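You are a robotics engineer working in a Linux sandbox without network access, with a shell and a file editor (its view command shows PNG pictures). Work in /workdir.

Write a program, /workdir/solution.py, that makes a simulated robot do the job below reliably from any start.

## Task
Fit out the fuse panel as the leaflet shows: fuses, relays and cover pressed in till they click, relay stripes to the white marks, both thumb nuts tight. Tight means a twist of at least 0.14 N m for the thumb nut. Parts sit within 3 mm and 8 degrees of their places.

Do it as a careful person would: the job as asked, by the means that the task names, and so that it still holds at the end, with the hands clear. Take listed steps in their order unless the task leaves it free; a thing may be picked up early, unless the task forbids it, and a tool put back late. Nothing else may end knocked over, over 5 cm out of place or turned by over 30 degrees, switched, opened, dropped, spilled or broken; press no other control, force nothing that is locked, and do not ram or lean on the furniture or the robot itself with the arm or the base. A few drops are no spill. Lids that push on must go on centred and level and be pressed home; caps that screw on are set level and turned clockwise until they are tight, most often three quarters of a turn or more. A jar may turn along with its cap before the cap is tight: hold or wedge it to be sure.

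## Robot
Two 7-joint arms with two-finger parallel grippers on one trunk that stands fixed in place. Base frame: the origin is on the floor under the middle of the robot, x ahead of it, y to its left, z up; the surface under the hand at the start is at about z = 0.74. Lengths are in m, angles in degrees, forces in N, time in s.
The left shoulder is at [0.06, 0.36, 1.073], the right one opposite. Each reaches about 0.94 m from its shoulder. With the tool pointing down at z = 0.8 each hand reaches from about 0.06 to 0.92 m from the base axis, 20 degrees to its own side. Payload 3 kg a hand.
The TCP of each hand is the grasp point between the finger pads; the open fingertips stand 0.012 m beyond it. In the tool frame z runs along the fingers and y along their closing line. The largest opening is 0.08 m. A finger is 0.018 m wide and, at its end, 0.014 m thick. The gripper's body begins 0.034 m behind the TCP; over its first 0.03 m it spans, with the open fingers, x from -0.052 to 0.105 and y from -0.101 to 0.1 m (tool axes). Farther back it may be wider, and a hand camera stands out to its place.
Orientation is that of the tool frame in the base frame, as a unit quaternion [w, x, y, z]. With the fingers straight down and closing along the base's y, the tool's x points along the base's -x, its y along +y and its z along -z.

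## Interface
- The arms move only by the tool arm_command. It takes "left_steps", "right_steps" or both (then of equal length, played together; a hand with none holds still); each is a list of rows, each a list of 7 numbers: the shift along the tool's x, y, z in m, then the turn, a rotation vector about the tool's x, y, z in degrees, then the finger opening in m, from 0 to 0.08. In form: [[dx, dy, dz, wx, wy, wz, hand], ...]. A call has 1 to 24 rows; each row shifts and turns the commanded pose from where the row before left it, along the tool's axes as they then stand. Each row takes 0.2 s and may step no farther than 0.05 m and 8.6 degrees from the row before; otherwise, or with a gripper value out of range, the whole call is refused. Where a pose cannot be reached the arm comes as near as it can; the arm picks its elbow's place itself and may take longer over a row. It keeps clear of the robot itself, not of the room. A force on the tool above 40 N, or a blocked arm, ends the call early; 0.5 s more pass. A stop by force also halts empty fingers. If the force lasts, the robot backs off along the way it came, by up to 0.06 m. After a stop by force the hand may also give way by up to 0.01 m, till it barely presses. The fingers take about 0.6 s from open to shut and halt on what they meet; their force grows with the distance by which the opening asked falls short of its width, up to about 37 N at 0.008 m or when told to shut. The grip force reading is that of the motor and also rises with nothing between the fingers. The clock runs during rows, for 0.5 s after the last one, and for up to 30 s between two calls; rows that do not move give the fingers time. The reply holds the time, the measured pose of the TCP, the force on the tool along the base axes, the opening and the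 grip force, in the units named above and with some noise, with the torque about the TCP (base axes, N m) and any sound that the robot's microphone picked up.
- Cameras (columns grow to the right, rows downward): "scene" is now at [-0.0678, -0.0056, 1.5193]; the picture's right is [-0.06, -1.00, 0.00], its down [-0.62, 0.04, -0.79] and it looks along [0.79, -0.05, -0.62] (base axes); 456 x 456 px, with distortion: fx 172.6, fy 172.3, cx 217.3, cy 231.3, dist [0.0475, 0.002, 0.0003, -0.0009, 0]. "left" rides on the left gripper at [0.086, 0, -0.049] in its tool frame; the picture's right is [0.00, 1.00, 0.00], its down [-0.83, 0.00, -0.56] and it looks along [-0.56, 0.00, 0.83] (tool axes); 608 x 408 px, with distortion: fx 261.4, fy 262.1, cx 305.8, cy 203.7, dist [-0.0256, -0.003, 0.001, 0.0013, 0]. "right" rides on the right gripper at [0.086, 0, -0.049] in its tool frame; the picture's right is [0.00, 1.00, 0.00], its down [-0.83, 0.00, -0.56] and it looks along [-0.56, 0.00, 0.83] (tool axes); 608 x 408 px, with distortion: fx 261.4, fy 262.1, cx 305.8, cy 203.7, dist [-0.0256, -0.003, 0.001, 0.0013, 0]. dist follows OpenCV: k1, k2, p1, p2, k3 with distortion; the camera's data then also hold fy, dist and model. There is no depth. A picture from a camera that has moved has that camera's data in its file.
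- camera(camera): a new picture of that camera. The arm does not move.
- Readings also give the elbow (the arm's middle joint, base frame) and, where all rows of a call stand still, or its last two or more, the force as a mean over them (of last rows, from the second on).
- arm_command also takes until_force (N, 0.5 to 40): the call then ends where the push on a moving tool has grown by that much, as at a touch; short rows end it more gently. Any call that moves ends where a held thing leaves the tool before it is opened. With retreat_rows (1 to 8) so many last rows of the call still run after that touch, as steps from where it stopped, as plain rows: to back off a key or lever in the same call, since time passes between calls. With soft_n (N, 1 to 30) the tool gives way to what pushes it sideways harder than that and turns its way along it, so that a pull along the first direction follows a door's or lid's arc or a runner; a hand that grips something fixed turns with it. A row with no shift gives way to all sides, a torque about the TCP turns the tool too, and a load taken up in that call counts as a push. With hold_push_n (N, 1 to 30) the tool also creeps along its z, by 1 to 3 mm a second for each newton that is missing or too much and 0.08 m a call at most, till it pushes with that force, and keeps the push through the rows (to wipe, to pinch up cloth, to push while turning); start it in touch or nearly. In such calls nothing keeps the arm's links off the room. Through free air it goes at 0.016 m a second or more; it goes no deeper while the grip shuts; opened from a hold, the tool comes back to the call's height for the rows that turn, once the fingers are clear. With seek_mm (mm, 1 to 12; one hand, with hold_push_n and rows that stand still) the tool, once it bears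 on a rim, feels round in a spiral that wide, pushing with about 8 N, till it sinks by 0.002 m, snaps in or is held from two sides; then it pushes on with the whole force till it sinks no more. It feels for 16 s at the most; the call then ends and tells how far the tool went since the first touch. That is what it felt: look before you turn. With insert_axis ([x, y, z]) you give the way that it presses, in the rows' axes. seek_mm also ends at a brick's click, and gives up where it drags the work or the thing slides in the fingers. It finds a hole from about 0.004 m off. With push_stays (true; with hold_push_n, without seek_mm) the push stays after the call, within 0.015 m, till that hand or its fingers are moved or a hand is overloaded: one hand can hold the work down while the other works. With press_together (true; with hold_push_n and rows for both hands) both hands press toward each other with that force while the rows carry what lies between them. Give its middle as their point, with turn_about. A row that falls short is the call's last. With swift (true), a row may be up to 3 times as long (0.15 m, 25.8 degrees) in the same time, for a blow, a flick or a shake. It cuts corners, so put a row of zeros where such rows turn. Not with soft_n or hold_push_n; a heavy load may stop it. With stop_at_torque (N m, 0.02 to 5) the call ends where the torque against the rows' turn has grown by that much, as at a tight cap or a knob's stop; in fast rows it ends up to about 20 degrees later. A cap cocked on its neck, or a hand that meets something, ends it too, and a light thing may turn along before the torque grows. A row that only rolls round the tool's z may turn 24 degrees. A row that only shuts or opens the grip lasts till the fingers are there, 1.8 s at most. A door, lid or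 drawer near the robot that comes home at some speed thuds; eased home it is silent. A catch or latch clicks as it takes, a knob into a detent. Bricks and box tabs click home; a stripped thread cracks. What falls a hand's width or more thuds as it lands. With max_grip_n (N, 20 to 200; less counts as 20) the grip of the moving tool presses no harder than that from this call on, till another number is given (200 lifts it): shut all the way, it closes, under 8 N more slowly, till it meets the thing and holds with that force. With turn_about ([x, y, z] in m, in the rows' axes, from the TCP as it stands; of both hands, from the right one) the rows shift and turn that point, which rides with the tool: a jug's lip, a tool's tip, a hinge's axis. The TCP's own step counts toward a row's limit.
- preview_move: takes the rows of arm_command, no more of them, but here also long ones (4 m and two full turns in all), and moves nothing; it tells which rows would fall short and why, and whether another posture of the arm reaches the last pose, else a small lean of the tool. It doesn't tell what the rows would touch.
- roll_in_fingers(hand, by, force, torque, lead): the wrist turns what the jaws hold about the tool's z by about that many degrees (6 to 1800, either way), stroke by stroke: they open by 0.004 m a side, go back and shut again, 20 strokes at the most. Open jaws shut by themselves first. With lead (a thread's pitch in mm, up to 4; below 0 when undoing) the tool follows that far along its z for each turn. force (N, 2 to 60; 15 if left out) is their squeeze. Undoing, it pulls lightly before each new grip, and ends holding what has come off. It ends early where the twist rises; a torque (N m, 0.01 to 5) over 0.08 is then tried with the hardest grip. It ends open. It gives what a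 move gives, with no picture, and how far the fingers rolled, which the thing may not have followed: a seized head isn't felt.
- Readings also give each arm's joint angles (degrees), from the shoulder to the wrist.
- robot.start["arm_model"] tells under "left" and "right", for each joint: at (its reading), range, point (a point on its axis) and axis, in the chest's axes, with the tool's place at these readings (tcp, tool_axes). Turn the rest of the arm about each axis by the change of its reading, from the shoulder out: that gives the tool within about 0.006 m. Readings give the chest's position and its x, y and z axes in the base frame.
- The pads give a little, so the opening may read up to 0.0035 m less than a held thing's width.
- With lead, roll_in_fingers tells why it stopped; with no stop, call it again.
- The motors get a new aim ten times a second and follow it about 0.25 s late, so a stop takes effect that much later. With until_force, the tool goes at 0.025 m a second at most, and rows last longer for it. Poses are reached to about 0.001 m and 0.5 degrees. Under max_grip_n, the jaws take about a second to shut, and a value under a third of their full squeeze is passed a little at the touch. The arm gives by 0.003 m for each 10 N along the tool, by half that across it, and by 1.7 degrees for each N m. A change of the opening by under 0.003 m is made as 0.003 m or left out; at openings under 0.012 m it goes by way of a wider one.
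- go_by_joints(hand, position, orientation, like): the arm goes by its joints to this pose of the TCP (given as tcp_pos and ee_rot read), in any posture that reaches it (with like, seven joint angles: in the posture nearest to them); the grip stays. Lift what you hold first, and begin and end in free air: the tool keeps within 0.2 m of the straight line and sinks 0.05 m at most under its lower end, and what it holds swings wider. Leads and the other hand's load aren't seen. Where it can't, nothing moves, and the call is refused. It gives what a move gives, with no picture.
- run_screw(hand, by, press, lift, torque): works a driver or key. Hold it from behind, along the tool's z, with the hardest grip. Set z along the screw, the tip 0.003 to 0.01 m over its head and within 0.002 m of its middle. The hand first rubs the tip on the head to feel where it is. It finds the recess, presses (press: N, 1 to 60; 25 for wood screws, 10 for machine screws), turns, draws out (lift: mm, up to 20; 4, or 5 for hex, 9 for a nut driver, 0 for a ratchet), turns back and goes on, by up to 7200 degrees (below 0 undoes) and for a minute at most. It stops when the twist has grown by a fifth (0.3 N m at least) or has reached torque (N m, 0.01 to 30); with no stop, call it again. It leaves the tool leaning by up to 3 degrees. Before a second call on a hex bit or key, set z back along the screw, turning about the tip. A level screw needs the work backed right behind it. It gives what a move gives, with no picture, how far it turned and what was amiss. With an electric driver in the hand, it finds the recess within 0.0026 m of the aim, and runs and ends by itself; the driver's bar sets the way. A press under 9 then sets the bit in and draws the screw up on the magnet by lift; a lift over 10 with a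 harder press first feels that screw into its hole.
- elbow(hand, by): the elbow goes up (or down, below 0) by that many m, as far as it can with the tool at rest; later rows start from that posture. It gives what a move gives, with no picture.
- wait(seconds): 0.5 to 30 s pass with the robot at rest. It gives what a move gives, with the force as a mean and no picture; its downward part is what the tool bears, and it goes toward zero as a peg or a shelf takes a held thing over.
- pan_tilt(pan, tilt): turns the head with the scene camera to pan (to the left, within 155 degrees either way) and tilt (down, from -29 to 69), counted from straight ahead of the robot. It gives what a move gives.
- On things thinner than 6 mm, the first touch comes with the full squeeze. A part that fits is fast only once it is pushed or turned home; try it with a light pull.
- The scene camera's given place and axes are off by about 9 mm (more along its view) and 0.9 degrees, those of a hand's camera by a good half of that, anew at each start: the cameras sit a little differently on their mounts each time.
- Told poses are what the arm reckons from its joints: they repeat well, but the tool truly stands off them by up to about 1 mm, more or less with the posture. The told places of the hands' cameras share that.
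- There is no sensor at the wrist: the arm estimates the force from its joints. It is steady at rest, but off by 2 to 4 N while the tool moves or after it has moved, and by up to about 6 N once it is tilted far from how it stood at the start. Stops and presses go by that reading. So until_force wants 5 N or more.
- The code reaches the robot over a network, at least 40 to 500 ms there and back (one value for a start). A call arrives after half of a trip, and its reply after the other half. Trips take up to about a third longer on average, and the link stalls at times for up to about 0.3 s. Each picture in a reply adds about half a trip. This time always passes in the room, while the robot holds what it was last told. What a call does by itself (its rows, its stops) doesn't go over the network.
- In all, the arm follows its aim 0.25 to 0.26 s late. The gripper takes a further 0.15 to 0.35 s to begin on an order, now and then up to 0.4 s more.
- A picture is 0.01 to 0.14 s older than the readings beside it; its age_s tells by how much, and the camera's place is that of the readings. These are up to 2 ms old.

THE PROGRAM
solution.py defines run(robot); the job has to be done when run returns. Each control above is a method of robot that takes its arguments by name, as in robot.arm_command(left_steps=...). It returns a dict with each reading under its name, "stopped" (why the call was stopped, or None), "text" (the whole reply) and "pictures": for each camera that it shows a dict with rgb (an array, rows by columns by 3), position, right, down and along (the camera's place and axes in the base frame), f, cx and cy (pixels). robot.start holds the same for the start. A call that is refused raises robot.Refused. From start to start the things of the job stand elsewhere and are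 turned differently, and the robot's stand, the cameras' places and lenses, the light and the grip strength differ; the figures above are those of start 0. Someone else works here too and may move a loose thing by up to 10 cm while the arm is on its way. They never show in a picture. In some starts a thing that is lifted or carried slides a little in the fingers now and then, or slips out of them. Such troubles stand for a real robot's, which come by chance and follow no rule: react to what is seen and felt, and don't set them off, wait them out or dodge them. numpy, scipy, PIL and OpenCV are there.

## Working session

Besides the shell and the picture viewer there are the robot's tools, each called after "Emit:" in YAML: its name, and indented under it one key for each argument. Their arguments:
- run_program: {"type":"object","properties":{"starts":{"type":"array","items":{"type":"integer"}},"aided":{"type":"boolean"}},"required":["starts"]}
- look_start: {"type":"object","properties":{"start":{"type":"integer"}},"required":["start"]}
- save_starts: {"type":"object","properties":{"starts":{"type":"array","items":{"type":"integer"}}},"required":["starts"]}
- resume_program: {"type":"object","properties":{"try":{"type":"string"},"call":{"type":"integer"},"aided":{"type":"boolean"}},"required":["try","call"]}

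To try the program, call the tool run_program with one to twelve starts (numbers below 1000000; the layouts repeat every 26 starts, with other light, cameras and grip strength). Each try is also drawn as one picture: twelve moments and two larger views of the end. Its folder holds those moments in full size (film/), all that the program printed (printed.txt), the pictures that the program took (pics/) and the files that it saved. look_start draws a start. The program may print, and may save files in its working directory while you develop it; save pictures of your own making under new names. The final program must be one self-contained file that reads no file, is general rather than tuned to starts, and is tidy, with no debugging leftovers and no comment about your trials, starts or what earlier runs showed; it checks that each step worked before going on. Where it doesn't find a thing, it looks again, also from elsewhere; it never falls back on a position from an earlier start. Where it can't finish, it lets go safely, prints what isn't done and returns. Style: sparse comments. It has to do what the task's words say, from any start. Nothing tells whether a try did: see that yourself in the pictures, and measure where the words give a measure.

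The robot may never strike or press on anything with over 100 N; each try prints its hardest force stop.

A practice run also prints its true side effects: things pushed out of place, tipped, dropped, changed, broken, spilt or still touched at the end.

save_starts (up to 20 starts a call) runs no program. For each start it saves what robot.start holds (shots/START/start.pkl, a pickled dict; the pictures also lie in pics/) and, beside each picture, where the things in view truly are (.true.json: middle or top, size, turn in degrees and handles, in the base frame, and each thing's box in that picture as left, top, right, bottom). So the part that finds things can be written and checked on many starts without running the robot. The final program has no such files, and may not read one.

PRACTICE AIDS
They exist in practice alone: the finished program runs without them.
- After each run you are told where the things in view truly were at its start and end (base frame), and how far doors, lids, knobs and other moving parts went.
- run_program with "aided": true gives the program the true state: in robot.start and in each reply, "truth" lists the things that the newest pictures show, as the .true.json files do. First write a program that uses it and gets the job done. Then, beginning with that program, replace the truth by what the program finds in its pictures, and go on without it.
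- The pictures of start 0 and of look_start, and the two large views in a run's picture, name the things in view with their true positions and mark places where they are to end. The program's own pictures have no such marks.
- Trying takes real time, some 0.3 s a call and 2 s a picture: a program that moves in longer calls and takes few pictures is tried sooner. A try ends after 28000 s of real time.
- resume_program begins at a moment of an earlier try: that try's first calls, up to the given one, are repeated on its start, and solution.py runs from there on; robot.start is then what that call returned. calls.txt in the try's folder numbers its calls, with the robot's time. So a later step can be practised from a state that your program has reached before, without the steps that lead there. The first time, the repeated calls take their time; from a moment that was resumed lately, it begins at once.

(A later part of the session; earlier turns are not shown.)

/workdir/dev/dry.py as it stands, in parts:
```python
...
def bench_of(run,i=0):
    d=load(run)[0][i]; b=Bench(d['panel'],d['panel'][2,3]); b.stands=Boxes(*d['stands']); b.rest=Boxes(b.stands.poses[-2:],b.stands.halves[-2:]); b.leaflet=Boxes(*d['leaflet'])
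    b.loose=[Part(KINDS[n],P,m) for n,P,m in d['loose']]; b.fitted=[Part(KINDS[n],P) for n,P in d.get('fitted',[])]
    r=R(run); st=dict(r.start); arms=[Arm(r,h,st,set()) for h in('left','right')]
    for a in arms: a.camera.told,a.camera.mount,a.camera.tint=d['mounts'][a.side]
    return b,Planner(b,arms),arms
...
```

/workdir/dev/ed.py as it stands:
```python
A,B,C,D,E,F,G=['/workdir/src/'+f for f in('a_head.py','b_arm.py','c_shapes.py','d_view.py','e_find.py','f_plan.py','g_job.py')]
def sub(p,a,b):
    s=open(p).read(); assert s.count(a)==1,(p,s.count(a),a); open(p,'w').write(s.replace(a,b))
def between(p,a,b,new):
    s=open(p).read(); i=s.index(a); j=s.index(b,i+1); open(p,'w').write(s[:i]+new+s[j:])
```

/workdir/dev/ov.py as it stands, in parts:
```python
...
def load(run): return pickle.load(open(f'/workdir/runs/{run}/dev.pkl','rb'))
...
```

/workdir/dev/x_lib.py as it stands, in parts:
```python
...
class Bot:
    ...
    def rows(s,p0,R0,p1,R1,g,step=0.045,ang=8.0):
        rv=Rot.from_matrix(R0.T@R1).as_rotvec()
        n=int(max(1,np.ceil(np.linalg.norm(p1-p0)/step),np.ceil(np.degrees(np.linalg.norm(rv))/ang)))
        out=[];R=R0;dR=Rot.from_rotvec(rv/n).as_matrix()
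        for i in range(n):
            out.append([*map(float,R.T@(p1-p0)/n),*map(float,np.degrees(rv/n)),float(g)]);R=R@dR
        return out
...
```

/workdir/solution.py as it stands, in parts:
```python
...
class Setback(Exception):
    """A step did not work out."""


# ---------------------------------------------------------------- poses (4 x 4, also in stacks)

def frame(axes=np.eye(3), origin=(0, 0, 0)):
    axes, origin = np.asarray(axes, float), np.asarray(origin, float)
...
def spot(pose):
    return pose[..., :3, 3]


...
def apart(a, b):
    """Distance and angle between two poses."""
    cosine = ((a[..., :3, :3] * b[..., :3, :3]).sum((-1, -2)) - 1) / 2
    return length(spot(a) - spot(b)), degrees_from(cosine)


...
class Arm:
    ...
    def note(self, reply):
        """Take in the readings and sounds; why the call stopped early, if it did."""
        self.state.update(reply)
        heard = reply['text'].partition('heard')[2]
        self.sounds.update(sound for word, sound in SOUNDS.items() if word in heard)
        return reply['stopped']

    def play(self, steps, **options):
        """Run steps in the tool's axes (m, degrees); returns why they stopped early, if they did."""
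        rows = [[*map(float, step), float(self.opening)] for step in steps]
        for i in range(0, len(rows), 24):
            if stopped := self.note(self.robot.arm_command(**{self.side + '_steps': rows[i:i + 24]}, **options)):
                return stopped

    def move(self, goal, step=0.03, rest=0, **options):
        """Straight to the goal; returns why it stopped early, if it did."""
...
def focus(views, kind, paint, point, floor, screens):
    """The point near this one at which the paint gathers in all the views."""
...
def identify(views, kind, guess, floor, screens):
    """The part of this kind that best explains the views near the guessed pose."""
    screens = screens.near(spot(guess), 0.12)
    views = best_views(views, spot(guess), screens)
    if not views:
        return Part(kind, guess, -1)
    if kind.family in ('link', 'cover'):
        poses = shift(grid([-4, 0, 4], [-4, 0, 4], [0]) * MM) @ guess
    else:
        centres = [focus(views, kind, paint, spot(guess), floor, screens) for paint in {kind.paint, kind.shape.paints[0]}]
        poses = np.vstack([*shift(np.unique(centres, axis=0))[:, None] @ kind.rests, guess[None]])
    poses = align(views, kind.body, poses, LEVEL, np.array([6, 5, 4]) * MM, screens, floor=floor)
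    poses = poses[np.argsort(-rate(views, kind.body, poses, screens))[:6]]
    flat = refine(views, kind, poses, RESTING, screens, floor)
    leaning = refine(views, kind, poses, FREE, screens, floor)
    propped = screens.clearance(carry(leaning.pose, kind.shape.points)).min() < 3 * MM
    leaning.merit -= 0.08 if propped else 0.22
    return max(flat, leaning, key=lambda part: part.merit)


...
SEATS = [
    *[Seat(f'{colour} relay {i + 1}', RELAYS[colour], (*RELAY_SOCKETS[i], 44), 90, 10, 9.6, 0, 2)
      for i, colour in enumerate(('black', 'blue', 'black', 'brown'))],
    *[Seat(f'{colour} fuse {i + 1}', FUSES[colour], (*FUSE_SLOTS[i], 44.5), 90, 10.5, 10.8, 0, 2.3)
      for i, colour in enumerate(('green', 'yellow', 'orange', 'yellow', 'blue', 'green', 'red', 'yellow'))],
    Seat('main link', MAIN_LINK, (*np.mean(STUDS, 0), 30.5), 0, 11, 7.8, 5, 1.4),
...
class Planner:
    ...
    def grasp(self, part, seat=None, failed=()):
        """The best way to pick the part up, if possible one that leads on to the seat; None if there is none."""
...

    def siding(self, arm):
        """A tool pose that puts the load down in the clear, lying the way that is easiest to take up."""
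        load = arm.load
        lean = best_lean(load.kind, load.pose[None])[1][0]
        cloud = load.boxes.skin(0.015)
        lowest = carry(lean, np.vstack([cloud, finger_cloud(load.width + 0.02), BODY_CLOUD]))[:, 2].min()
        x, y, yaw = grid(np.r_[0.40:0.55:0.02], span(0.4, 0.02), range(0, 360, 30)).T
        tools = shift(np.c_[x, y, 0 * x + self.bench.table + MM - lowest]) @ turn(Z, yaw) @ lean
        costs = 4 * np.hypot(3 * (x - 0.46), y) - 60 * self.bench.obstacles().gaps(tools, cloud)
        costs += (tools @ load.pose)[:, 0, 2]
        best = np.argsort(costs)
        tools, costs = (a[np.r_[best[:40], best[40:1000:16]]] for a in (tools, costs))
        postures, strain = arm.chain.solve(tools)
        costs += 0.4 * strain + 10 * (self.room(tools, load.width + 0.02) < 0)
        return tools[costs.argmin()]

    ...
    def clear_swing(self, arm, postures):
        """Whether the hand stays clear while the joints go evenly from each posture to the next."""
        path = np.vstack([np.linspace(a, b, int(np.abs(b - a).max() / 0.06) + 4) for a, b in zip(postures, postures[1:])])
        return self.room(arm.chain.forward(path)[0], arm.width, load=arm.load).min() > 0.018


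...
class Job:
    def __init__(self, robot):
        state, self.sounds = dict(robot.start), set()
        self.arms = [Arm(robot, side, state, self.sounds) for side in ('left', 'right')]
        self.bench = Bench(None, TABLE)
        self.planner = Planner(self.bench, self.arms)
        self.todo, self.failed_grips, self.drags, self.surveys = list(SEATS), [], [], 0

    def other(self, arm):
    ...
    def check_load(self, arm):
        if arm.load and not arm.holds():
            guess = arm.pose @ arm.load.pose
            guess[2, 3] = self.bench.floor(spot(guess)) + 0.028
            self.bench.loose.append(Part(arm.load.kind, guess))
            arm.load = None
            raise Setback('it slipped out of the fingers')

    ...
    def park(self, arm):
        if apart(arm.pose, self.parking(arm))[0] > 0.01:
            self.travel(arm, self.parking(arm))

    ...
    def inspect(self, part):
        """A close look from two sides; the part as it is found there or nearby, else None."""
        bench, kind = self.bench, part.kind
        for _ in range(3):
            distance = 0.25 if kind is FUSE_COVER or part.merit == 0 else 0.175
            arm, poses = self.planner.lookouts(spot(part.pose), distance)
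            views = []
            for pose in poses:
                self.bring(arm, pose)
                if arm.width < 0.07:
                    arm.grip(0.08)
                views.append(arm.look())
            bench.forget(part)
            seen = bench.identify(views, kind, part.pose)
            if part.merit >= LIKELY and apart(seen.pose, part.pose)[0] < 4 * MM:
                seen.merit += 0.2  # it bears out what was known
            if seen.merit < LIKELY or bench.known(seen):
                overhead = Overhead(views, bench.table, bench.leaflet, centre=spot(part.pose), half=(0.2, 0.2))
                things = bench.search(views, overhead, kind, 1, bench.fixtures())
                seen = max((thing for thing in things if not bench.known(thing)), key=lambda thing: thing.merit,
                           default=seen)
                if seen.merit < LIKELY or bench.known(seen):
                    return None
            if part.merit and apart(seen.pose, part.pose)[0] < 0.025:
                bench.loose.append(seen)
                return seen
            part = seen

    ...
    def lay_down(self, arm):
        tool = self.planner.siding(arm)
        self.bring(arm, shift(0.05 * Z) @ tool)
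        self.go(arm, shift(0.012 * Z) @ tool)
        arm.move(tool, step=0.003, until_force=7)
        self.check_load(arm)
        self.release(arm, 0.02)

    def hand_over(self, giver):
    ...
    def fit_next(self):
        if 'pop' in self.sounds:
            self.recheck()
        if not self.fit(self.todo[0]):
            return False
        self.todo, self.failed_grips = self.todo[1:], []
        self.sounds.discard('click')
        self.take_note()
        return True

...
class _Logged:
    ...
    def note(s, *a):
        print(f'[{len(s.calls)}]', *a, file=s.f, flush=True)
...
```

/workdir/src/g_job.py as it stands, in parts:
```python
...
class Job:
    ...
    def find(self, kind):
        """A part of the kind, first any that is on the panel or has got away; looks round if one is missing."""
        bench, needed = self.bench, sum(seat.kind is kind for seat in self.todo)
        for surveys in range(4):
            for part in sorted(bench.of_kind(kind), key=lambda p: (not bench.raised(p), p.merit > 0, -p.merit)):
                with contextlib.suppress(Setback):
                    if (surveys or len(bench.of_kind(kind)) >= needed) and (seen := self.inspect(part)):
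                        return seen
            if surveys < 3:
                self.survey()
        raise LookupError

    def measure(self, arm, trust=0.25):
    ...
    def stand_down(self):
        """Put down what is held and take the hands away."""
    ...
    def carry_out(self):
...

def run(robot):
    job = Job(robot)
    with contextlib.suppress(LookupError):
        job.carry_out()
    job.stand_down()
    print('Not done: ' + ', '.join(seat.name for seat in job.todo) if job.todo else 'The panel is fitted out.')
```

```bash
cd /workdir/dev; cat > e1.py <<'E'
from ed import *
sub(E,'''        centres = [focus(views, kind, paint, spot(guess), floor, screens) for paint in {kind.paint, kind.shape.paints[0]}]
''','''        paints = {kind.paint, kind.shape.paints[0]}
        centres = [focus(views, kind, paint, spot(guess), floor, screens) for paint in paints]
''')
sub(F,'''        path = np.vstack([np.linspace(a, b, int(np.abs(b - a).max() / 0.06) + 4) for a, b in zip(postures, postures[1:])])
''','''        path = np.vstack([np.linspace(a, b, int(np.abs(b - a).max() / 0.06) + 4)
                          for a, b in itertools.pairwise(postures)])
''')
sub(A,'''    """A step did not work out."""
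''','''    """A step did not work out."""


class Missing(Exception):
    """A part is nowhere to be seen."""
''')
sub(G,"        raise LookupError\n","        raise Missing\n")
sub(B,'''            if stopped := self.note(self.robot.arm_command(**{self.side + '_steps': rows[i:i + 24]}, **options)):
                return stopped
''','''            try:
                reply = self.robot.arm_command(**{self.side + '_steps': rows[i:i + 24]}, **options)
            except self.robot.Refused as refusal:
                raise Setback('the move was refused') from refusal
            if stopped := self.note(reply):
                return stopped
''')
between(G,"def run(robot):","    print(",'''def run(robot):
    job = Job(robot)
    with contextlib.suppress(Missing):
        job.carry_out()
    job.stand_down()
''')
E
./py e1.py; cd ..; tail -32 src/g_job.py; cat dev/build.sh; cat src/*.py > solution.py; python3 -c "
import ast,sys;ast.parse(open('solution.py').read());print(sys.version)"; awk 'length>120' solution.py | wc -l; grep -c "open(" solution.py
```

```text
            with contextlib.suppress(Setback):
                self.check_load(arm)
                if arm.load:
                    self.lay_down(arm)
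            with contextlib.suppress(Setback):
                self.park(arm)

    def persist(self, step, attempts):
        """Try the step till it reports success."""
        for _ in range(attempts):
            try:
                if step() is not False:
                    return True
            except Setback:
                self.stand_down()
        return False

    def carry_out(self):
        if not self.persist(self.survey, 3):
            return
        self.persist(self.make_room, 14)
        while self.todo:
            if not self.persist(self.fit_next, 20):
                return


def run(robot):
    job = Job(robot)
    with contextlib.suppress(Missing):
        job.carry_out()
    job.stand_down()
    print('Not done: ' + ', '.join(seat.name for seat in job.todo) if job.todo else 'The panel is fitted out.')
cd /workdir; (cat src/*.py; echo "_SUBSET = ${1:-range(16)}"; cat dev/hooks.py dev/log.py) > solution.py; python3 -m pyflakes solution.py 2>/dev/null | head; python3 -c "import solution"
3.13.15 (main, Aug  5 2026, 12:25:43) [GCC 15.3.0]
0
0
```

```bash
cd /workdir/dev; cat > e1.py <<'E'
from ed import *
sub(F,"    def siding(self, arm):","    def siding(self, arm, failed):")
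sub(F,'''        costs += (tools @ load.pose)[:, 0, 2]
''','''        costs += (tools @ load.pose)[:, 0, 2] + sum(10 * (apart(tools, pose)[0] < 0.07) for pose in failed)
''')
sub(G,'''        tool = self.planner.siding(arm)
''','''        tool = self.planner.siding(arm, self.failed_sidings)
        self.failed_sidings.append(tool)
''')
sub(G,'''        arm.move(tool, step=0.003, until_force=7)
        self.check_load(arm)
''','''        arm.move(tool, step=0.003, until_force=7)
        self.failed_sidings.pop()
        self.check_load(arm)
''')
sub(G,"        self.todo, self.failed_grips, self.drags, self.surveys = list(SEATS), [], [], 0\n",
"        self.todo, self.surveys = list(SEATS), 0\n        self.failed_grips, self.failed_sidings, self.drags = [], [], []\n")
sub(G,'''            with contextlib.suppress(Setback):
                self.check_load(arm)
                if arm.load:
                    self.lay_down(arm)
            with contextlib.suppress(Setback):
                self.park(arm)
''','''            for _ in range(3):
                with contextlib.suppress(Setback):
                    self.check_load(arm)
                    if arm.load:
                        self.lay_down(arm)
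                with contextlib.suppress(Setback):
                    self.park(arm)
''')
sub(G,"self.todo, self.failed_grips = self.todo[1:], []","self.todo, self.failed_grips, self.failed_sidings = self.todo[1:], [], []")
E
./py e1.py; cd ..; cat src/*.py > solution.py; cp solution.py final_026.py; cp -r src src_026; awk 'length>120' solution.py | wc -l; python3 -c "import solution"; cd dev; cat > t6.py <<'E'
from dry import *
b,pl,arms=bench_of('025_start9',1); a=arms[0]; p=[p for p in b.loose if p.kind.family=='fuse'][0]; g=pl.grasp(p); a=g.arm; a.load=g.load
t=pl.siding(a,[]); u=pl.siding(a,[t]); print(spot(t),spot(u),spot(pl.siding(a,[t,u])))
E
./py t6.py
```

```text
0
[ 0.46 -0.1   0.76] [ 0.42 -0.04  0.76] [0.46 0.14 0.76]
```

Emit:
run_program:
  starts: [124,125,128,129,105,106,116,118,119]

```text
start 124: the program ran to its end; ended at 1655 s after 912 calls; force stops 0; side effects: none; picture: runs/026_start124/film.png
truly, at the start (base frame, m): copper link middle [0.486, -0.249, 0.755], turned -30.0 degrees; green fuse middle [0.602, 0.384, 0.744], turned -41.0 degrees; yellow fuse middle [0.765, 0.012, 0.748], turned 102.0 degrees; orange fuse middle [0.552, 0.106, 0.744], turned 136.0 degrees; yellow fuse middle [0.511, -0.079, 0.744], turned -153.0 degrees; blue fuse middle [0.689, 0.374, 0.744], turned 158.0 degrees; green fuse middle [0.517, -0.018, 0.744], turned -16.0 degrees; red fuse middle [0.827, 0.121, 0.744], turned -114.0 degrees; yellow fuse middle [0.499, 0.045, 0.744], turned 2.0 degrees; black relay middle [0.481, -0.139, 0.753], turned -147.0 degrees; blue relay middle [0.573, -0.236, 0.753], turned -98.0 degrees; black relay middle [0.573, -0.293, 0.753], turned 96.0 degrees; brown relay middle [0.822, -0.275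, 0.753], turned -30.0 degrees; thumb nut middle [0.82, -0.149, 0.746], turned 52.0 degrees; thumb nut middle [0.74, -0.468, 0.746], turned 43.0 degrees; fuse cover middle [0.831, 0.298, 0.76], turned 60.0 degrees
truly, at the end (base frame, m): copper link middle [0.665, -0.167, 0.77], turned -91.0 degrees; green fuse middle [0.631, 0.052, 0.779], turned 90.0 degrees; yellow fuse middle [0.631, -0.102, 0.779], turned -90.0 degrees; orange fuse middle [0.631, 0.008, 0.779], turned 90.0 degrees; yellow fuse middle [0.631, -0.014, 0.779], turned -90.0 degrees; blue fuse middle [0.631, -0.036, 0.779], turned 90.0 degrees; green fuse middle [0.631, -0.058, 0.779], turned 90.0 degrees; red fuse middle [0.631, -0.08, 0.779], turned 90.0 degrees; yellow fuse middle [0.631, 0.03, 0.779], turned 90.0 degrees; black relay middle [0.708, -0.047, 0.778], turned -90.0 degrees; blue relay middle [0.708, 0.003, 0.778], turned -90.0 degrees; black relay middle [0.708, 0.053, 0.778], turned -90.0 degrees; brown relay middle [0.708, -0.097, 0.778], turned -90.0 degrees; thumb nut middle [0.639, -0.167, 0.778], turned -131.0 degrees; thumb nut middle [0.691, -0.167, 0.778], turned -150.0 degrees; fuse cover middle [0.63, -0.025, 0.781], turned 90.0 degrees
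The panel is fitted out.

start 125: the program ran to its end; ended at 3045 s after 1695 calls; force stops 2, the hardest at 43 N; side effects: none; picture: runs/026_start125/film.png
truly, at the start (base frame, m): copper link middle [0.56, -0.245, 0.755], turned -18.0 degrees; green fuse middle [0.504, -0.07, 0.744], turned 164.0 degrees; yellow fuse middle [0.487, 0.295, 0.744], turned 167.0 degrees; orange fuse middle [0.717, 0.294, 0.744], turned -77.0 degrees; yellow fuse middle [0.799, 0.082, 0.747], turned 7.0 degrees; blue fuse middle [0.691, 0.191, 0.747], turned 4.0 degrees; green fuse middle [0.776, 0.017, 0.752], turned -116.0 degrees; red fuse middle [0.763, 0.188, 0.744], turned -62.0 degrees; yellow fuse middle [0.692, 0.459, 0.744], turned 112.0 degrees; black relay middle [0.57, -0.388, 0.753], turned -67.0 degrees; blue relay middle [0.8, -0.471, 0.753], turned -150.0 degrees; black relay middle [0.789, -0.214, 0.753], turned 74.0 degrees; brown relay middle [0.546, -0.147, 0.753], turned -54.0 degrees; thumb nut middle [0.783, -0.156, 0.746], turned -48.0 degrees; thumb nut middle [0.648, -0.417, 0.746], turned -167.0 degrees; fuse cover middle [0.828, 0.378, 0.76], turned -72.0 degrees
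truly, at the end (base frame, m): copper link middle [0.665, -0.117, 0.77], turned -90.0 degrees; green fuse middle [0.631, 0.102, 0.779], turned -90.0 degrees; yellow fuse middle [0.631, 0.036, 0.779], turned 90.0 degrees; orange fuse middle [0.631, 0.058, 0.779], turned 90.0 degrees; yellow fuse middle [0.631, -0.052, 0.779], turned -90.0 degrees; blue fuse middle [0.631, 0.014, 0.779], turned 90.0 degrees; green fuse middle [0.631, -0.008, 0.779], turned 90.0 degrees; red fuse middle [0.631, -0.03, 0.779], turned -90.0 degrees; yellow fuse middle [0.631, 0.08, 0.779], turned 90.0 degrees; black relay middle [0.708, 0.003, 0.778], turned -90.0 degrees; blue relay middle [0.708, 0.053, 0.778], turned -90.0 degrees; black relay middle [0.708, 0.103, 0.778], turned -90.0 degrees; brown relay middle [0.708, -0.047, 0.778], turned -90.0 degrees; thumb nut middle [0.639, -0.117, 0.778], turned 93.0 degrees; thumb nut middle [0.691, -0.117, 0.778], turned -24.0 degrees; fuse cover middle [0.63, 0.025, 0.781], turned -90.0 degrees
The panel is fitted out.

start 128: the program ran to its end; ended at 1474 s after 915 calls; force stops 0; side effects: none; picture: runs/026_start128/film.png
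truly, at the start (base frame, m): copper link middle [0.587, -0.298, 0.755], turned -7.0 degrees; green fuse middle [0.513, -0.047, 0.744], turned -84.0 degrees; yellow fuse middle [0.605, 0.401, 0.744], turned -141.0 degrees; orange fuse middle [0.404, 0.008, 0.744], turned 78.0 degrees; yellow fuse middle [0.774, 0.042, 0.749], turned -180.0 degrees; blue fuse middle [0.713, 0.144, 0.746], turned -56.0 degrees; green fuse middle [0.662, 0.121, 0.744], turned -50.0 degrees; red fuse middle [0.566, 0.107, 0.744], turned 86.0 degrees; yellow fuse middle [0.456, 0.248, 0.744], turned 77.0 degrees; black relay middle [0.825, -0.27, 0.753], turned -111.0 degrees; blue relay middle [0.477, -0.108, 0.753], turned 53.0 degrees; black relay middle [0.496, -0.203, 0.753], turned 71.0 degrees; brown relay middle [0.788, -0.033, 0.76], turned -5.0 degrees; thumb nut middle [0.492, -0.399, 0.746], turned -119.0 degrees; thumb nut middle [0.597, -0.4, 0.746], turned 125.0 degrees; fuse cover middle [0.88, 0.323, 0.76], turned -57.0 degrees
truly, at the end (base frame, m): copper link middle [0.665, -0.166, 0.77], turned -90.0 degrees; green fuse middle [0.631, 0.052, 0.779], turned -90.0 degrees; yellow fuse middle [0.63, -0.014, 0.779], turned 90.0 degrees; orange fuse middle [0.631, 0.008, 0.779], turned 90.0 degrees; yellow fuse middle [0.631, -0.102, 0.779], turned 90.0 degrees; blue fuse middle [0.631, -0.036, 0.779], turned -90.0 degrees; green fuse middle [0.631, -0.058, 0.779], turned 90.0 degrees; red fuse middle [0.631, -0.08, 0.779], turned 90.0 degrees; yellow fuse middle [0.631, 0.03, 0.779], turned 90.0 degrees; black relay middle [0.708, -0.047, 0.778], turned -90.0 degrees; blue relay middle [0.708, 0.003, 0.778], turned -90.0 degrees; black relay middle [0.708,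 0.053, 0.778], turned -90.0 degrees; brown relay middle [0.708, -0.098, 0.779], turned -90.0 degrees; thumb nut middle [0.691, -0.167, 0.778], turned 31.0 degrees; thumb nut middle [0.639, -0.167, 0.778], turned -88.0 degrees; fuse cover middle [0.63, -0.025, 0.781], turned -90.0 degrees
The panel is fitted out.

start 129: the program ran to its end; ended at 1661 s after 937 calls; force stops 0; side effects: none; picture: runs/026_start129/film.png
truly, at the start (base frame, m): copper link middle [0.59, -0.244, 0.755], turned -15.0 degrees; green fuse middle [0.705, 0.243, 0.745], turned -105.0 degrees; yellow fuse middle [0.594, 0.21, 0.747], turned 90.0 degrees; orange fuse middle [0.622, 0.498, 0.744], turned 124.0 degrees; yellow fuse middle [0.568, 0.123, 0.744], turned -77.0 degrees; blue fuse middle [0.499, 0.194, 0.744], turned 149.0 degrees; green fuse middle [0.476, 0.113, 0.744], turned -145.0 degrees; red fuse middle [0.575, 0.411, 0.746], turned 172.0 degrees; yellow fuse middle [0.476, 0.306, 0.744], turned 11.0 degrees; black relay middle [0.901, -0.23, 0.753], turned -152.0 degrees; blue relay middle [0.826, -0.009, 0.753], turned -37.0 degrees; black relay middle [0.517, -0.125, 0.753], turned 73.0 degrees; brown relay middle [0.596, -0.147, 0.753], turned -1.0 degrees; thumb nut middle [0.546, 0.03, 0.746], turned 147.0 degrees; thumb nut middle [0.671, -0.131, 0.746], turned -134.0 degrees; fuse cover middle [0.809, 0.373, 0.76], turned -80.0 degrees
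truly, at the end (base frame, m): copper link middle [0.664, -0.067, 0.77], turned -91.0 degrees; green fuse middle [0.631, 0.042, 0.779], turned -90.0 degrees; yellow fuse middle [0.631, -0.002, 0.779], turned 90.0 degrees; orange fuse middle [0.631, 0.108, 0.779], turned 90.0 degrees; yellow fuse middle [0.631, 0.086, 0.779], turned -90.0 degrees; blue fuse middle [0.631, 0.064, 0.779], turned 90.0 degrees; green fuse middle [0.631, 0.152, 0.779], turned 90.0 degrees; red fuse middle [0.631, 0.02, 0.779], turned 90.0 degrees; yellow fuse middle [0.631, 0.13, 0.779], turned 90.0 degrees; black relay middle [0.708, 0.053, 0.778], turned -90.0 degrees; blue relay middle [0.708, 0.103, 0.778], turned -90.0 degrees; black relay middle [0.708, 0.153, 0.778], turned -90.0 degrees; brown relay middle [0.708, 0.003, 0.778], turned -90.0 degrees; thumb nut middle [0.639, -0.067, 0.778], turned -167.0 degrees; thumb nut middle [0.691, -0.067, 0.778], turned -36.0 degrees; fuse cover middle [0.63, 0.075, 0.781], turned -90.0 degrees
The panel is fitted out.

start 105: the program ran to its end; ended at 2231 s after 1214 calls; force stops 0; side effects: none; picture: runs/026_start105/film.png
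truly, at the start (base frame, m): copper link middle [0.643, -0.185, 0.755], turned 4.0 degrees; green fuse middle [0.59, -0.004, 0.744], turned 97.0 degrees; yellow fuse middle [0.903, 0.247, 0.744], turned -16.0 degrees; orange fuse middle [0.743, 0.276, 0.763], turned 94.0 degrees; yellow fuse middle [0.6, 0.448, 0.744], turned -74.0 degrees; blue fuse middle [0.482, 0.074, 0.744], turned 0.0 degrees; green fuse middle [0.541, 0.342, 0.744], turned -127.0 degrees; red fuse middle [0.75, 0.209, 0.746], turned 166.0 degrees; yellow fuse middle [0.585, 0.054, 0.744], turned -174.0 degrees; black relay middle [0.82, 0.064, 0.761], turned -40.0 degrees; blue relay middle [0.472, -0.318, 0.753], turned 35.0 degrees; black relay middle [0.575, -0.313, 0.753], turned -140.0 degrees; brown relay middle [0.828, -0.116, 0.753], turned -82.0 degrees; thumb nut middle [0.546, -0.007, 0.746], turned 9.0 degrees; thumb nut middle [0.719, -0.122, 0.746], turned 13.0 degrees; fuse cover middle [0.823, 0.418, 0.76], turned -72.0 degrees
truly, at the end (base frame, m): copper link middle [0.715, -0.066, 0.77], turned -91.0 degrees; green fuse middle [0.68, 0.152, 0.779], turned 90.0 degrees; yellow fuse middle [0.681, -0.002, 0.779], turned -90.0 degrees; orange fuse middle [0.681, 0.108, 0.779], turned 90.0 degrees; yellow fuse middle [0.68, 0.13, 0.779], turned 90.0 degrees; blue fuse middle [0.68, 0.064, 0.779], turned 90.0 degrees; green fuse middle [0.681, 0.042, 0.779], turned -90.0 degrees; red fuse middle [0.681, 0.02, 0.779], turned -90.0 degrees; yellow fuse middle [0.681, 0.086, 0.778], turned 90.0 degrees; black relay middle [0.758, 0.053, 0.778], turned -90.0 degrees; blue relay middle [0.758, 0.103, 0.778], turned -90.0 degrees; black relay middle [0.758, 0.153, 0.778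], turned -90.0 degrees; brown relay middle [0.758, 0.003, 0.778], turned -90.0 degrees; thumb nut middle [0.741, -0.067, 0.778], turned 118.0 degrees; thumb nut middle [0.689, -0.067, 0.778], turned 138.0 degrees; fuse cover middle [0.68, 0.075, 0.781], turned -90.0 degrees
The panel is fitted out.

start 106: the program ran to its end; ended at 2354 s after 1164 calls; force stops 1, the hardest at 40 N; side effects: none; picture: runs/026_start106/film.png
truly, at the start (base frame, m): copper link middle [0.584, -0.275, 0.755], turned 2.0 degrees; green fuse middle [0.426, 0.223, 0.744], turned 34.0 degrees; yellow fuse middle [0.759, 0.058, 0.748], turned 68.0 degrees; orange fuse middle [0.755, 0.267, 0.744], turned -53.0 degrees; yellow fuse middle [0.832, 0.253, 0.744], turned -2.0 degrees; blue fuse middle [0.599, 0.161, 0.747], turned 99.0 degrees; green fuse middle [0.756, 0.113, 0.744], turned 97.0 degrees; red fuse middle [0.5, 0.102, 0.744], turned -155.0 degrees; yellow fuse middle [0.497, 0.19, 0.744], turned -51.0 degrees; black relay middle [0.51, -0.172, 0.753], turned -68.0 degrees; blue relay middle [0.676, -0.422, 0.753], turned -81.0 degrees; black relay middle [0.785, -0.049, 0.759], turned -8.0 degrees; brown relay middle [0.512, 0.015, 0.753], turned -5.0 degrees; thumb nut middle [0.436, -0.309, 0.746], turned 34.0 degrees; thumb nut middle [0.47, -0.062, 0.746], turned -56.0 degrees; fuse cover middle [0.932, 0.332, 0.76], turned 163.0 degrees
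truly, at the end (base frame, m): copper link middle [0.666, -0.117, 0.77], turned -91.0 degrees; yellow fuse middle [0.631, 0.036, 0.779], turned 90.0 degrees; orange fuse middle [0.631, 0.058, 0.779], turned -90.0 degrees; yellow fuse middle [0.631, -0.052, 0.779], turned -90.0 degrees; blue fuse middle [0.631, 0.014, 0.779], turned 90.0 degrees; green fuse middle [0.631, -0.008, 0.779], turned 90.0 degrees; red fuse middle [0.631, -0.03, 0.779], turned 90.0 degrees; yellow fuse middle [0.631, 0.08, 0.779], turned 90.0 degrees; black relay middle [0.708, 0.103, 0.778], turned -90.0 degrees; blue relay middle [0.708, 0.053, 0.778], turned -90.0 degrees; black relay middle [0.708, 0.002, 0.779], turned -90.0 degrees; brown relay middle [0.708, -0.047, 0.778], turned -90.0 degrees; thumb nut middle [0.691, -0.117, 0.778], turned -129.0 degrees; thumb nut middle [0.639, -0.117, 0.778], turned 52.0 degrees; fuse cover middle [0.63, 0.025, 0.781], turned -90.0 degrees; link rest middle [0.583, -0.275, 0.747], turned -88.0 degrees
The panel is fitted out.

start 116: the program ran to its end; ended at 2116 s after 1027 calls; force stops 0; side effects: none; picture: runs/026_start116/film.png
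truly, at the start (base frame, m): copper link middle [0.522, -0.188, 0.755], turned 19.0 degrees; green fuse middle [0.81, 0.016, 0.749], turned -101.0 degrees; yellow fuse middle [0.806, 0.073, 0.744], turned -95.0 degrees; orange fuse middle [0.552, 0.163, 0.744], turned -95.0 degrees; yellow fuse middle [0.559, -0.016, 0.744], turned 59.0 degrees; blue fuse middle [0.602, 0.045, 0.744], turned 114.0 degrees; green fuse middle [0.87, 0.207, 0.744], turned 23.0 degrees; red fuse middle [0.656, 0.42, 0.744], turned 71.0 degrees; yellow fuse middle [0.794, 0.167, 0.744], turned -24.0 degrees; black relay middle [0.702, -0.37, 0.753], turned 119.0 degrees; blue relay middle [0.816, -0.27, 0.753], turned 115.0 degrees; black relay middle [0.841, -0.403, 0.753], turned 123.0 degrees; brown relay middle [0.596, -0.113, 0.753], turned -79.0 degrees; thumb nut middle [0.695, -0.481, 0.746], turned 175.0 degrees; thumb nut middle [0.532, -0.301, 0.746], turned 173.0 degrees; fuse cover middle [0.84, 0.343, 0.76], turned 77.0 degrees
truly, at the end (base frame, m): copper link middle [0.715, -0.116, 0.77], turned 90.0 degrees; green fuse middle [0.68, 0.102, 0.779], turned -90.0 degrees; yellow fuse middle [0.68, -0.052, 0.779], turned -90.0 degrees; orange fuse middle [0.68, 0.058, 0.779], turned -90.0 degrees; yellow fuse middle [0.681, 0.036, 0.779], turned 90.0 degrees; blue fuse middle [0.68, 0.014, 0.779], turned 90.0 degrees; green fuse middle [0.681, -0.008, 0.779], turned 90.0 degrees; red fuse middle [0.681, -0.03, 0.779], turned 90.0 degrees; yellow fuse middle [0.681, 0.08, 0.779], turned 90.0 degrees; black relay middle [0.758, 0.103, 0.778], turned -90.0 degrees; blue relay middle [0.758, 0.053, 0.778], turned -90.0 degrees; black relay middle [0.758, 0.002, 0.779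], turned -90.0 degrees; brown relay middle [0.758, -0.047, 0.779], turned -90.0 degrees; thumb nut middle [0.689, -0.117, 0.778], turned 0.0 degrees; thumb nut middle [0.741, -0.117, 0.778], turned -60.0 degrees; fuse cover middle [0.68, 0.025, 0.781], turned 90.0 degrees
The panel is fitted out.

start 118: the program ran to its end; ended at 1323 s after 834 calls; force stops 0; side effects: none; picture: runs/026_start118/film.png
truly, at the start (base frame, m): copper link middle [0.587, -0.322, 0.755], turned -16.0 degrees; green fuse middle [0.458, 0.167, 0.744], turned 164.0 degrees; yellow fuse middle [0.519, 0.335, 0.744], turned -61.0 degrees; orange fuse middle [0.482, 0.06, 0.744], turned 91.0 degrees; yellow fuse middle [0.55, 0.201, 0.744], turned 32.0 degrees; blue fuse middle [0.688, 0.12, 0.744], turned -100.0 degrees; green fuse middle [0.533, 0.091, 0.744], turned -167.0 degrees; red fuse middle [0.744, 0.33, 0.744], turned -130.0 degrees; yellow fuse middle [0.503, -0.07, 0.744], turned -9.0 degrees; black relay middle [0.765, -0.052, 0.757], turned 175.0 degrees; blue relay middle [0.805, -0.413, 0.753], turned -123.0 degrees; black relay middle [0.787, -0.266, 0.753], turned 51.0 degrees; brown relay middle [0.552, -0.042, 0.753], turned 92.0 degrees; thumb nut middle [0.586, -0.464, 0.746], turned 127.0 degrees; thumb nut middle [0.437, -0.276, 0.746], turned 165.0 degrees; fuse cover middle [0.852, 0.309, 0.76], turned -96.0 degrees
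truly, at the end (base frame, m): copper link middle [0.665, -0.167, 0.77], turned -90.0 degrees; green fuse middle [0.631, 0.052, 0.779], turned 90.0 degrees; yellow fuse middle [0.631, 0.03, 0.779], turned 90.0 degrees; orange fuse middle [0.631, 0.008, 0.779], turned 90.0 degrees; yellow fuse middle [0.631, -0.102, 0.779], turned 90.0 degrees; blue fuse middle [0.631, -0.036, 0.779], turned -90.0 degrees; green fuse middle [0.631, -0.058, 0.779], turned 90.0 degrees; red fuse middle [0.631, -0.08, 0.779], turned 90.0 degrees; yellow fuse middle [0.63, -0.014, 0.779], turned -90.0 degrees; black relay middle [0.708, 0.052, 0.778], turned -91.0 degrees; blue relay middle [0.708, 0.003, 0.778], turned -90.0 degrees; black relay middle [0.708, -0.047, 0.778], turned -90.0 degrees; brown relay middle [0.708, -0.097, 0.778], turned -90.0 degrees; thumb nut middle [0.639, -0.167, 0.778], turned -76.0 degrees; thumb nut middle [0.691, -0.167, 0.778], turned -61.0 degrees; fuse cover middle [0.63, -0.025, 0.781], turned -90.0 degrees
The panel is fitted out.

start 119: the program ran to its end; ended at 2148 s after 1060 calls; force stops 0; side effects: none; picture: runs/026_start119/film.png
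truly, at the start (base frame, m): copper link middle [0.514, -0.133, 0.755], turned 34.0 degrees; green fuse middle [0.596, 0.261, 0.746], turned -163.0 degrees; yellow fuse middle [0.53, 0.329, 0.744], turned -26.0 degrees; orange fuse middle [0.525, 0.156, 0.744], turned 54.0 degrees; yellow fuse middle [0.76, 0.26, 0.744], turned 97.0 degrees; blue fuse middle [0.449, 0.276, 0.744], turned -100.0 degrees; green fuse middle [0.773, 0.123, 0.748], turned -177.0 degrees; red fuse middle [0.671, 0.208, 0.744], turned 87.0 degrees; yellow fuse middle [0.8, -0.044, 0.744], turned 99.0 degrees; black relay middle [0.847, -0.226, 0.753], turned 18.0 degrees; blue relay middle [0.628, -0.223, 0.755], turned -180.0 degrees; black relay middle [0.864, -0.297, 0.753], turned 89.0 degrees; brown relay middle [0.731, -0.322, 0.753], turned 133.0 degrees; thumb nut middle [0.546, 0.029, 0.746], turned -36.0 degrees; thumb nut middle [0.722, -0.123, 0.746], turned 144.0 degrees; fuse cover middle [0.874, 0.356, 0.76], turned 49.0 degrees
truly, at the end (base frame, m): copper link middle [0.665, -0.066, 0.77], turned -90.0 degrees; green fuse middle [0.63, 0.152, 0.779], turned -90.0 degrees; yellow fuse middle [0.63, 0.13, 0.779], turned 90.0 degrees; orange fuse middle [0.63, 0.108, 0.779], turned 90.0 degrees; yellow fuse middle [0.63, 0.086, 0.779], turned 90.0 degrees; blue fuse middle [0.631, 0.064, 0.779], turned 90.0 degrees; green fuse middle [0.63, 0.042, 0.779], turned 90.0 degrees; red fuse middle [0.631, 0.02, 0.779], turned 90.0 degrees; yellow fuse middle [0.63, -0.002, 0.779], turned 90.0 degrees; black relay middle [0.708, 0.153, 0.778], turned -90.0 degrees; blue relay middle [0.708, 0.103, 0.778], turned -90.0 degrees; black relay middle [0.708, 0.053, 0.778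], turned -90.0 degrees; brown relay middle [0.708, 0.003, 0.778], turned -90.0 degrees; thumb nut middle [0.639, -0.067, 0.778], turned 16.0 degrees; thumb nut middle [0.691, -0.067, 0.778], turned -157.0 degrees; fuse cover middle [0.63, 0.075, 0.781], turned 90.0 degrees
The panel is fitted out.
```

```bash
cd /workdir; cmp solution.py final_026.py && echo same; ls runs/026_start106 runs/026_start106/film; ls runs/026_start106/pics | tail -4; head -c 1500 runs/026_start125/calls.txt; wc -l runs/026_start125/calls.txt
```

```text
same
runs/026_start106:
calls.txt
film
film.png
pics
printed.txt
solution.py

runs/026_start106/film:
00_0s.png
01_37s.png
02_120s.png
03_233s.png
04_400s.png
05_581s.png
06_802s.png
07_1097s.png
08_1503s.png
09_1767s.png
10_2066s.png
11_2354s.png
957_right.json
957_right.png
967_right.json
967_right.png
1 1.4 s arm_command
2 2.3 s arm_command
3 4.4 s go_by_joints
4 5.9 s go_by_joints
5 6.9 s arm_command
6 7.1 s camera
7 9.7 s go_by_joints
8 11.4 s arm_command
9 11.7 s camera
10 14.2 s go_by_joints
11 15.2 s arm_command
12 15.5 s camera
13 18.8 s go_by_joints
14 21.6 s go_by_joints
15 23.3 s arm_command
16 23.6 s camera
17 25.5 s go_by_joints
18 26.5 s arm_command
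19 26.8 s camera
20 29.5 s go_by_joints
21 30.5 s arm_command
22 30.8 s camera
23 34.7 s go_by_joints
24 37.4 s go_by_joints
25 38.4 s arm_command
26 38.7 s camera
27 40.9 s go_by_joints
28 41.8 s arm_command
29 42.1 s camera
30 46.5 s go_by_joints
31 47.5 s arm_command
32 47.8 s camera
33 50.6 s go_by_joints
34 53.4 s go_by_joints
35 54.3 s arm_command
36 54.6 s camera
37 56.8 s go_by_joints
38 57.8 s arm_command
39 58.1 s camera
40 62.5 s go_by_joints
41 63.5 s arm_command
42 63.8 s camera
43 96.4 s go_by_joints
44 99.3 s go_by_joints
45 100.3 s arm_command
46 100.6 s camera
47 103.9 s go_by_joints
48 104.8 s arm_command
49 105.1 s camera
50 111.6 s go_by_joints
51 113.6 s arm_command
52 114.6 s arm_command
53 114.8 s camera
54 116.6 s arm_command
55 118.8 s arm_command
56 119.8 s arm_command
57 121.7 s arm_command
58 123.3 s arm_command
59 124.5 s arm_command
60 126.7 s go_by_joints
61 129.0 s arm_command
62 130.6 s arm_command
63 131.9 s arm_command
64 133.5 s arm_command
65 166.0 s go_by_joints
66 169.1 s go_by_joints
67 170.0 s arm_command
68 170.3 s camera
69 173.8 s go_by_joints
70 174.7 s arm_command
71 1751684 runs/026_start125/calls.txt
```

View /workdir/runs/026_start106/film.png

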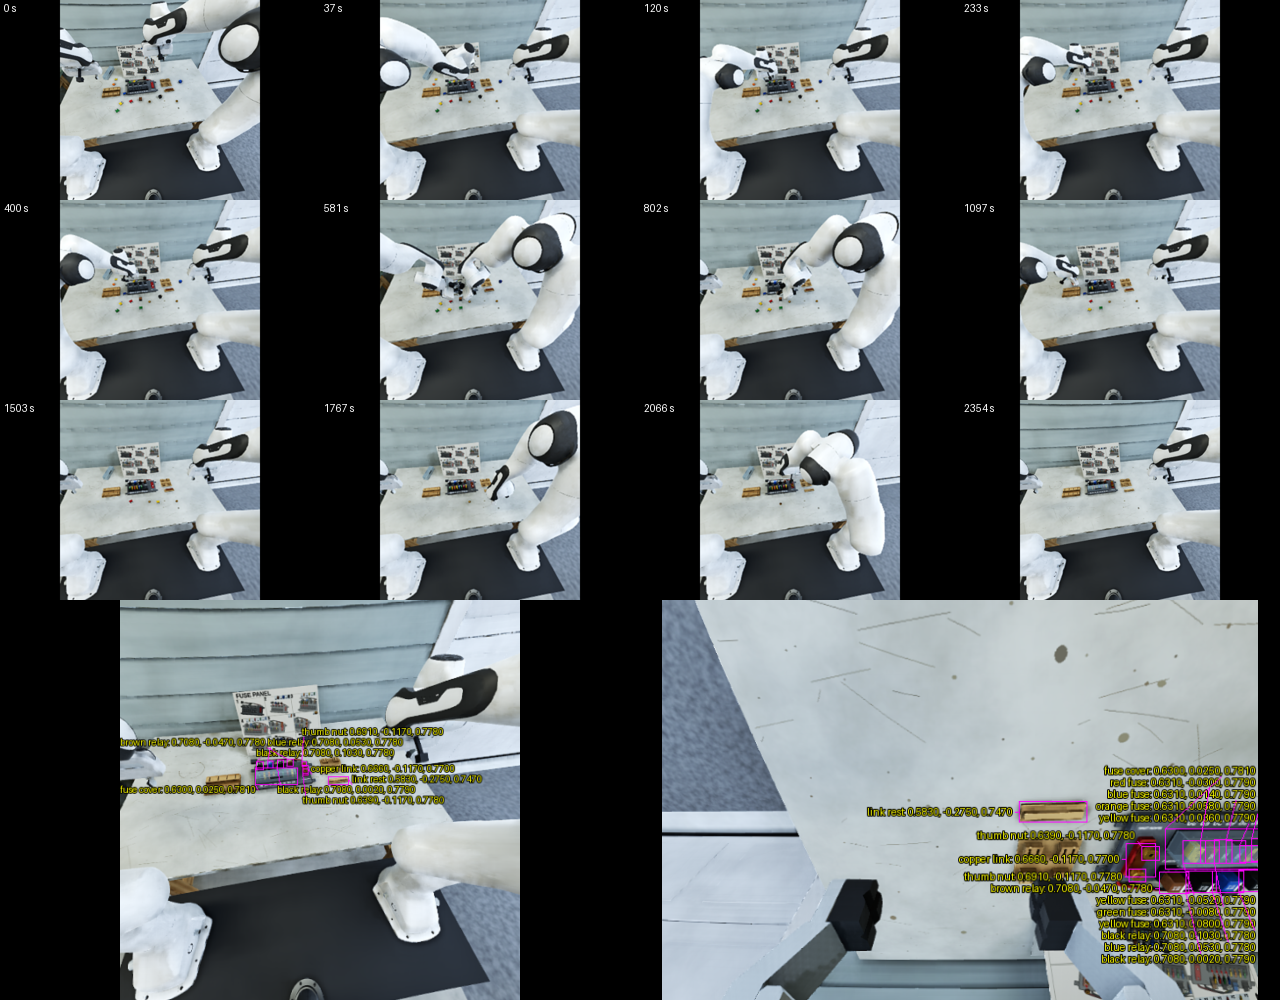

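```bash
cd /workdir; python3 - <<'E'
import glob,cv2,numpy as np,re
for run in ('026_start106',):
    fs=sorted(glob.glob(f'runs/{run}/pics/*.png'),key=lambda f:int(re.findall(r'(\d+)_',f.split('/')[-1])[0]))
    print(len(fs),[f.split('/')[-1] for f in fs[-8:]])
    ims=[cv2.imread(f)[::-1,::-1] for f in fs[-4:]]
    cv2.imwrite('tmp/o.png',np.vstack([np.hstack(ims[:2]),np.hstack(ims[2:])]))
E
```

```text
154 ['1094_left.png', '1168_left.png', '1171_left.png', '1175_left.png', '1194_right.png', '1197_right.png', '1201_right.png', '1211_right.png']
```

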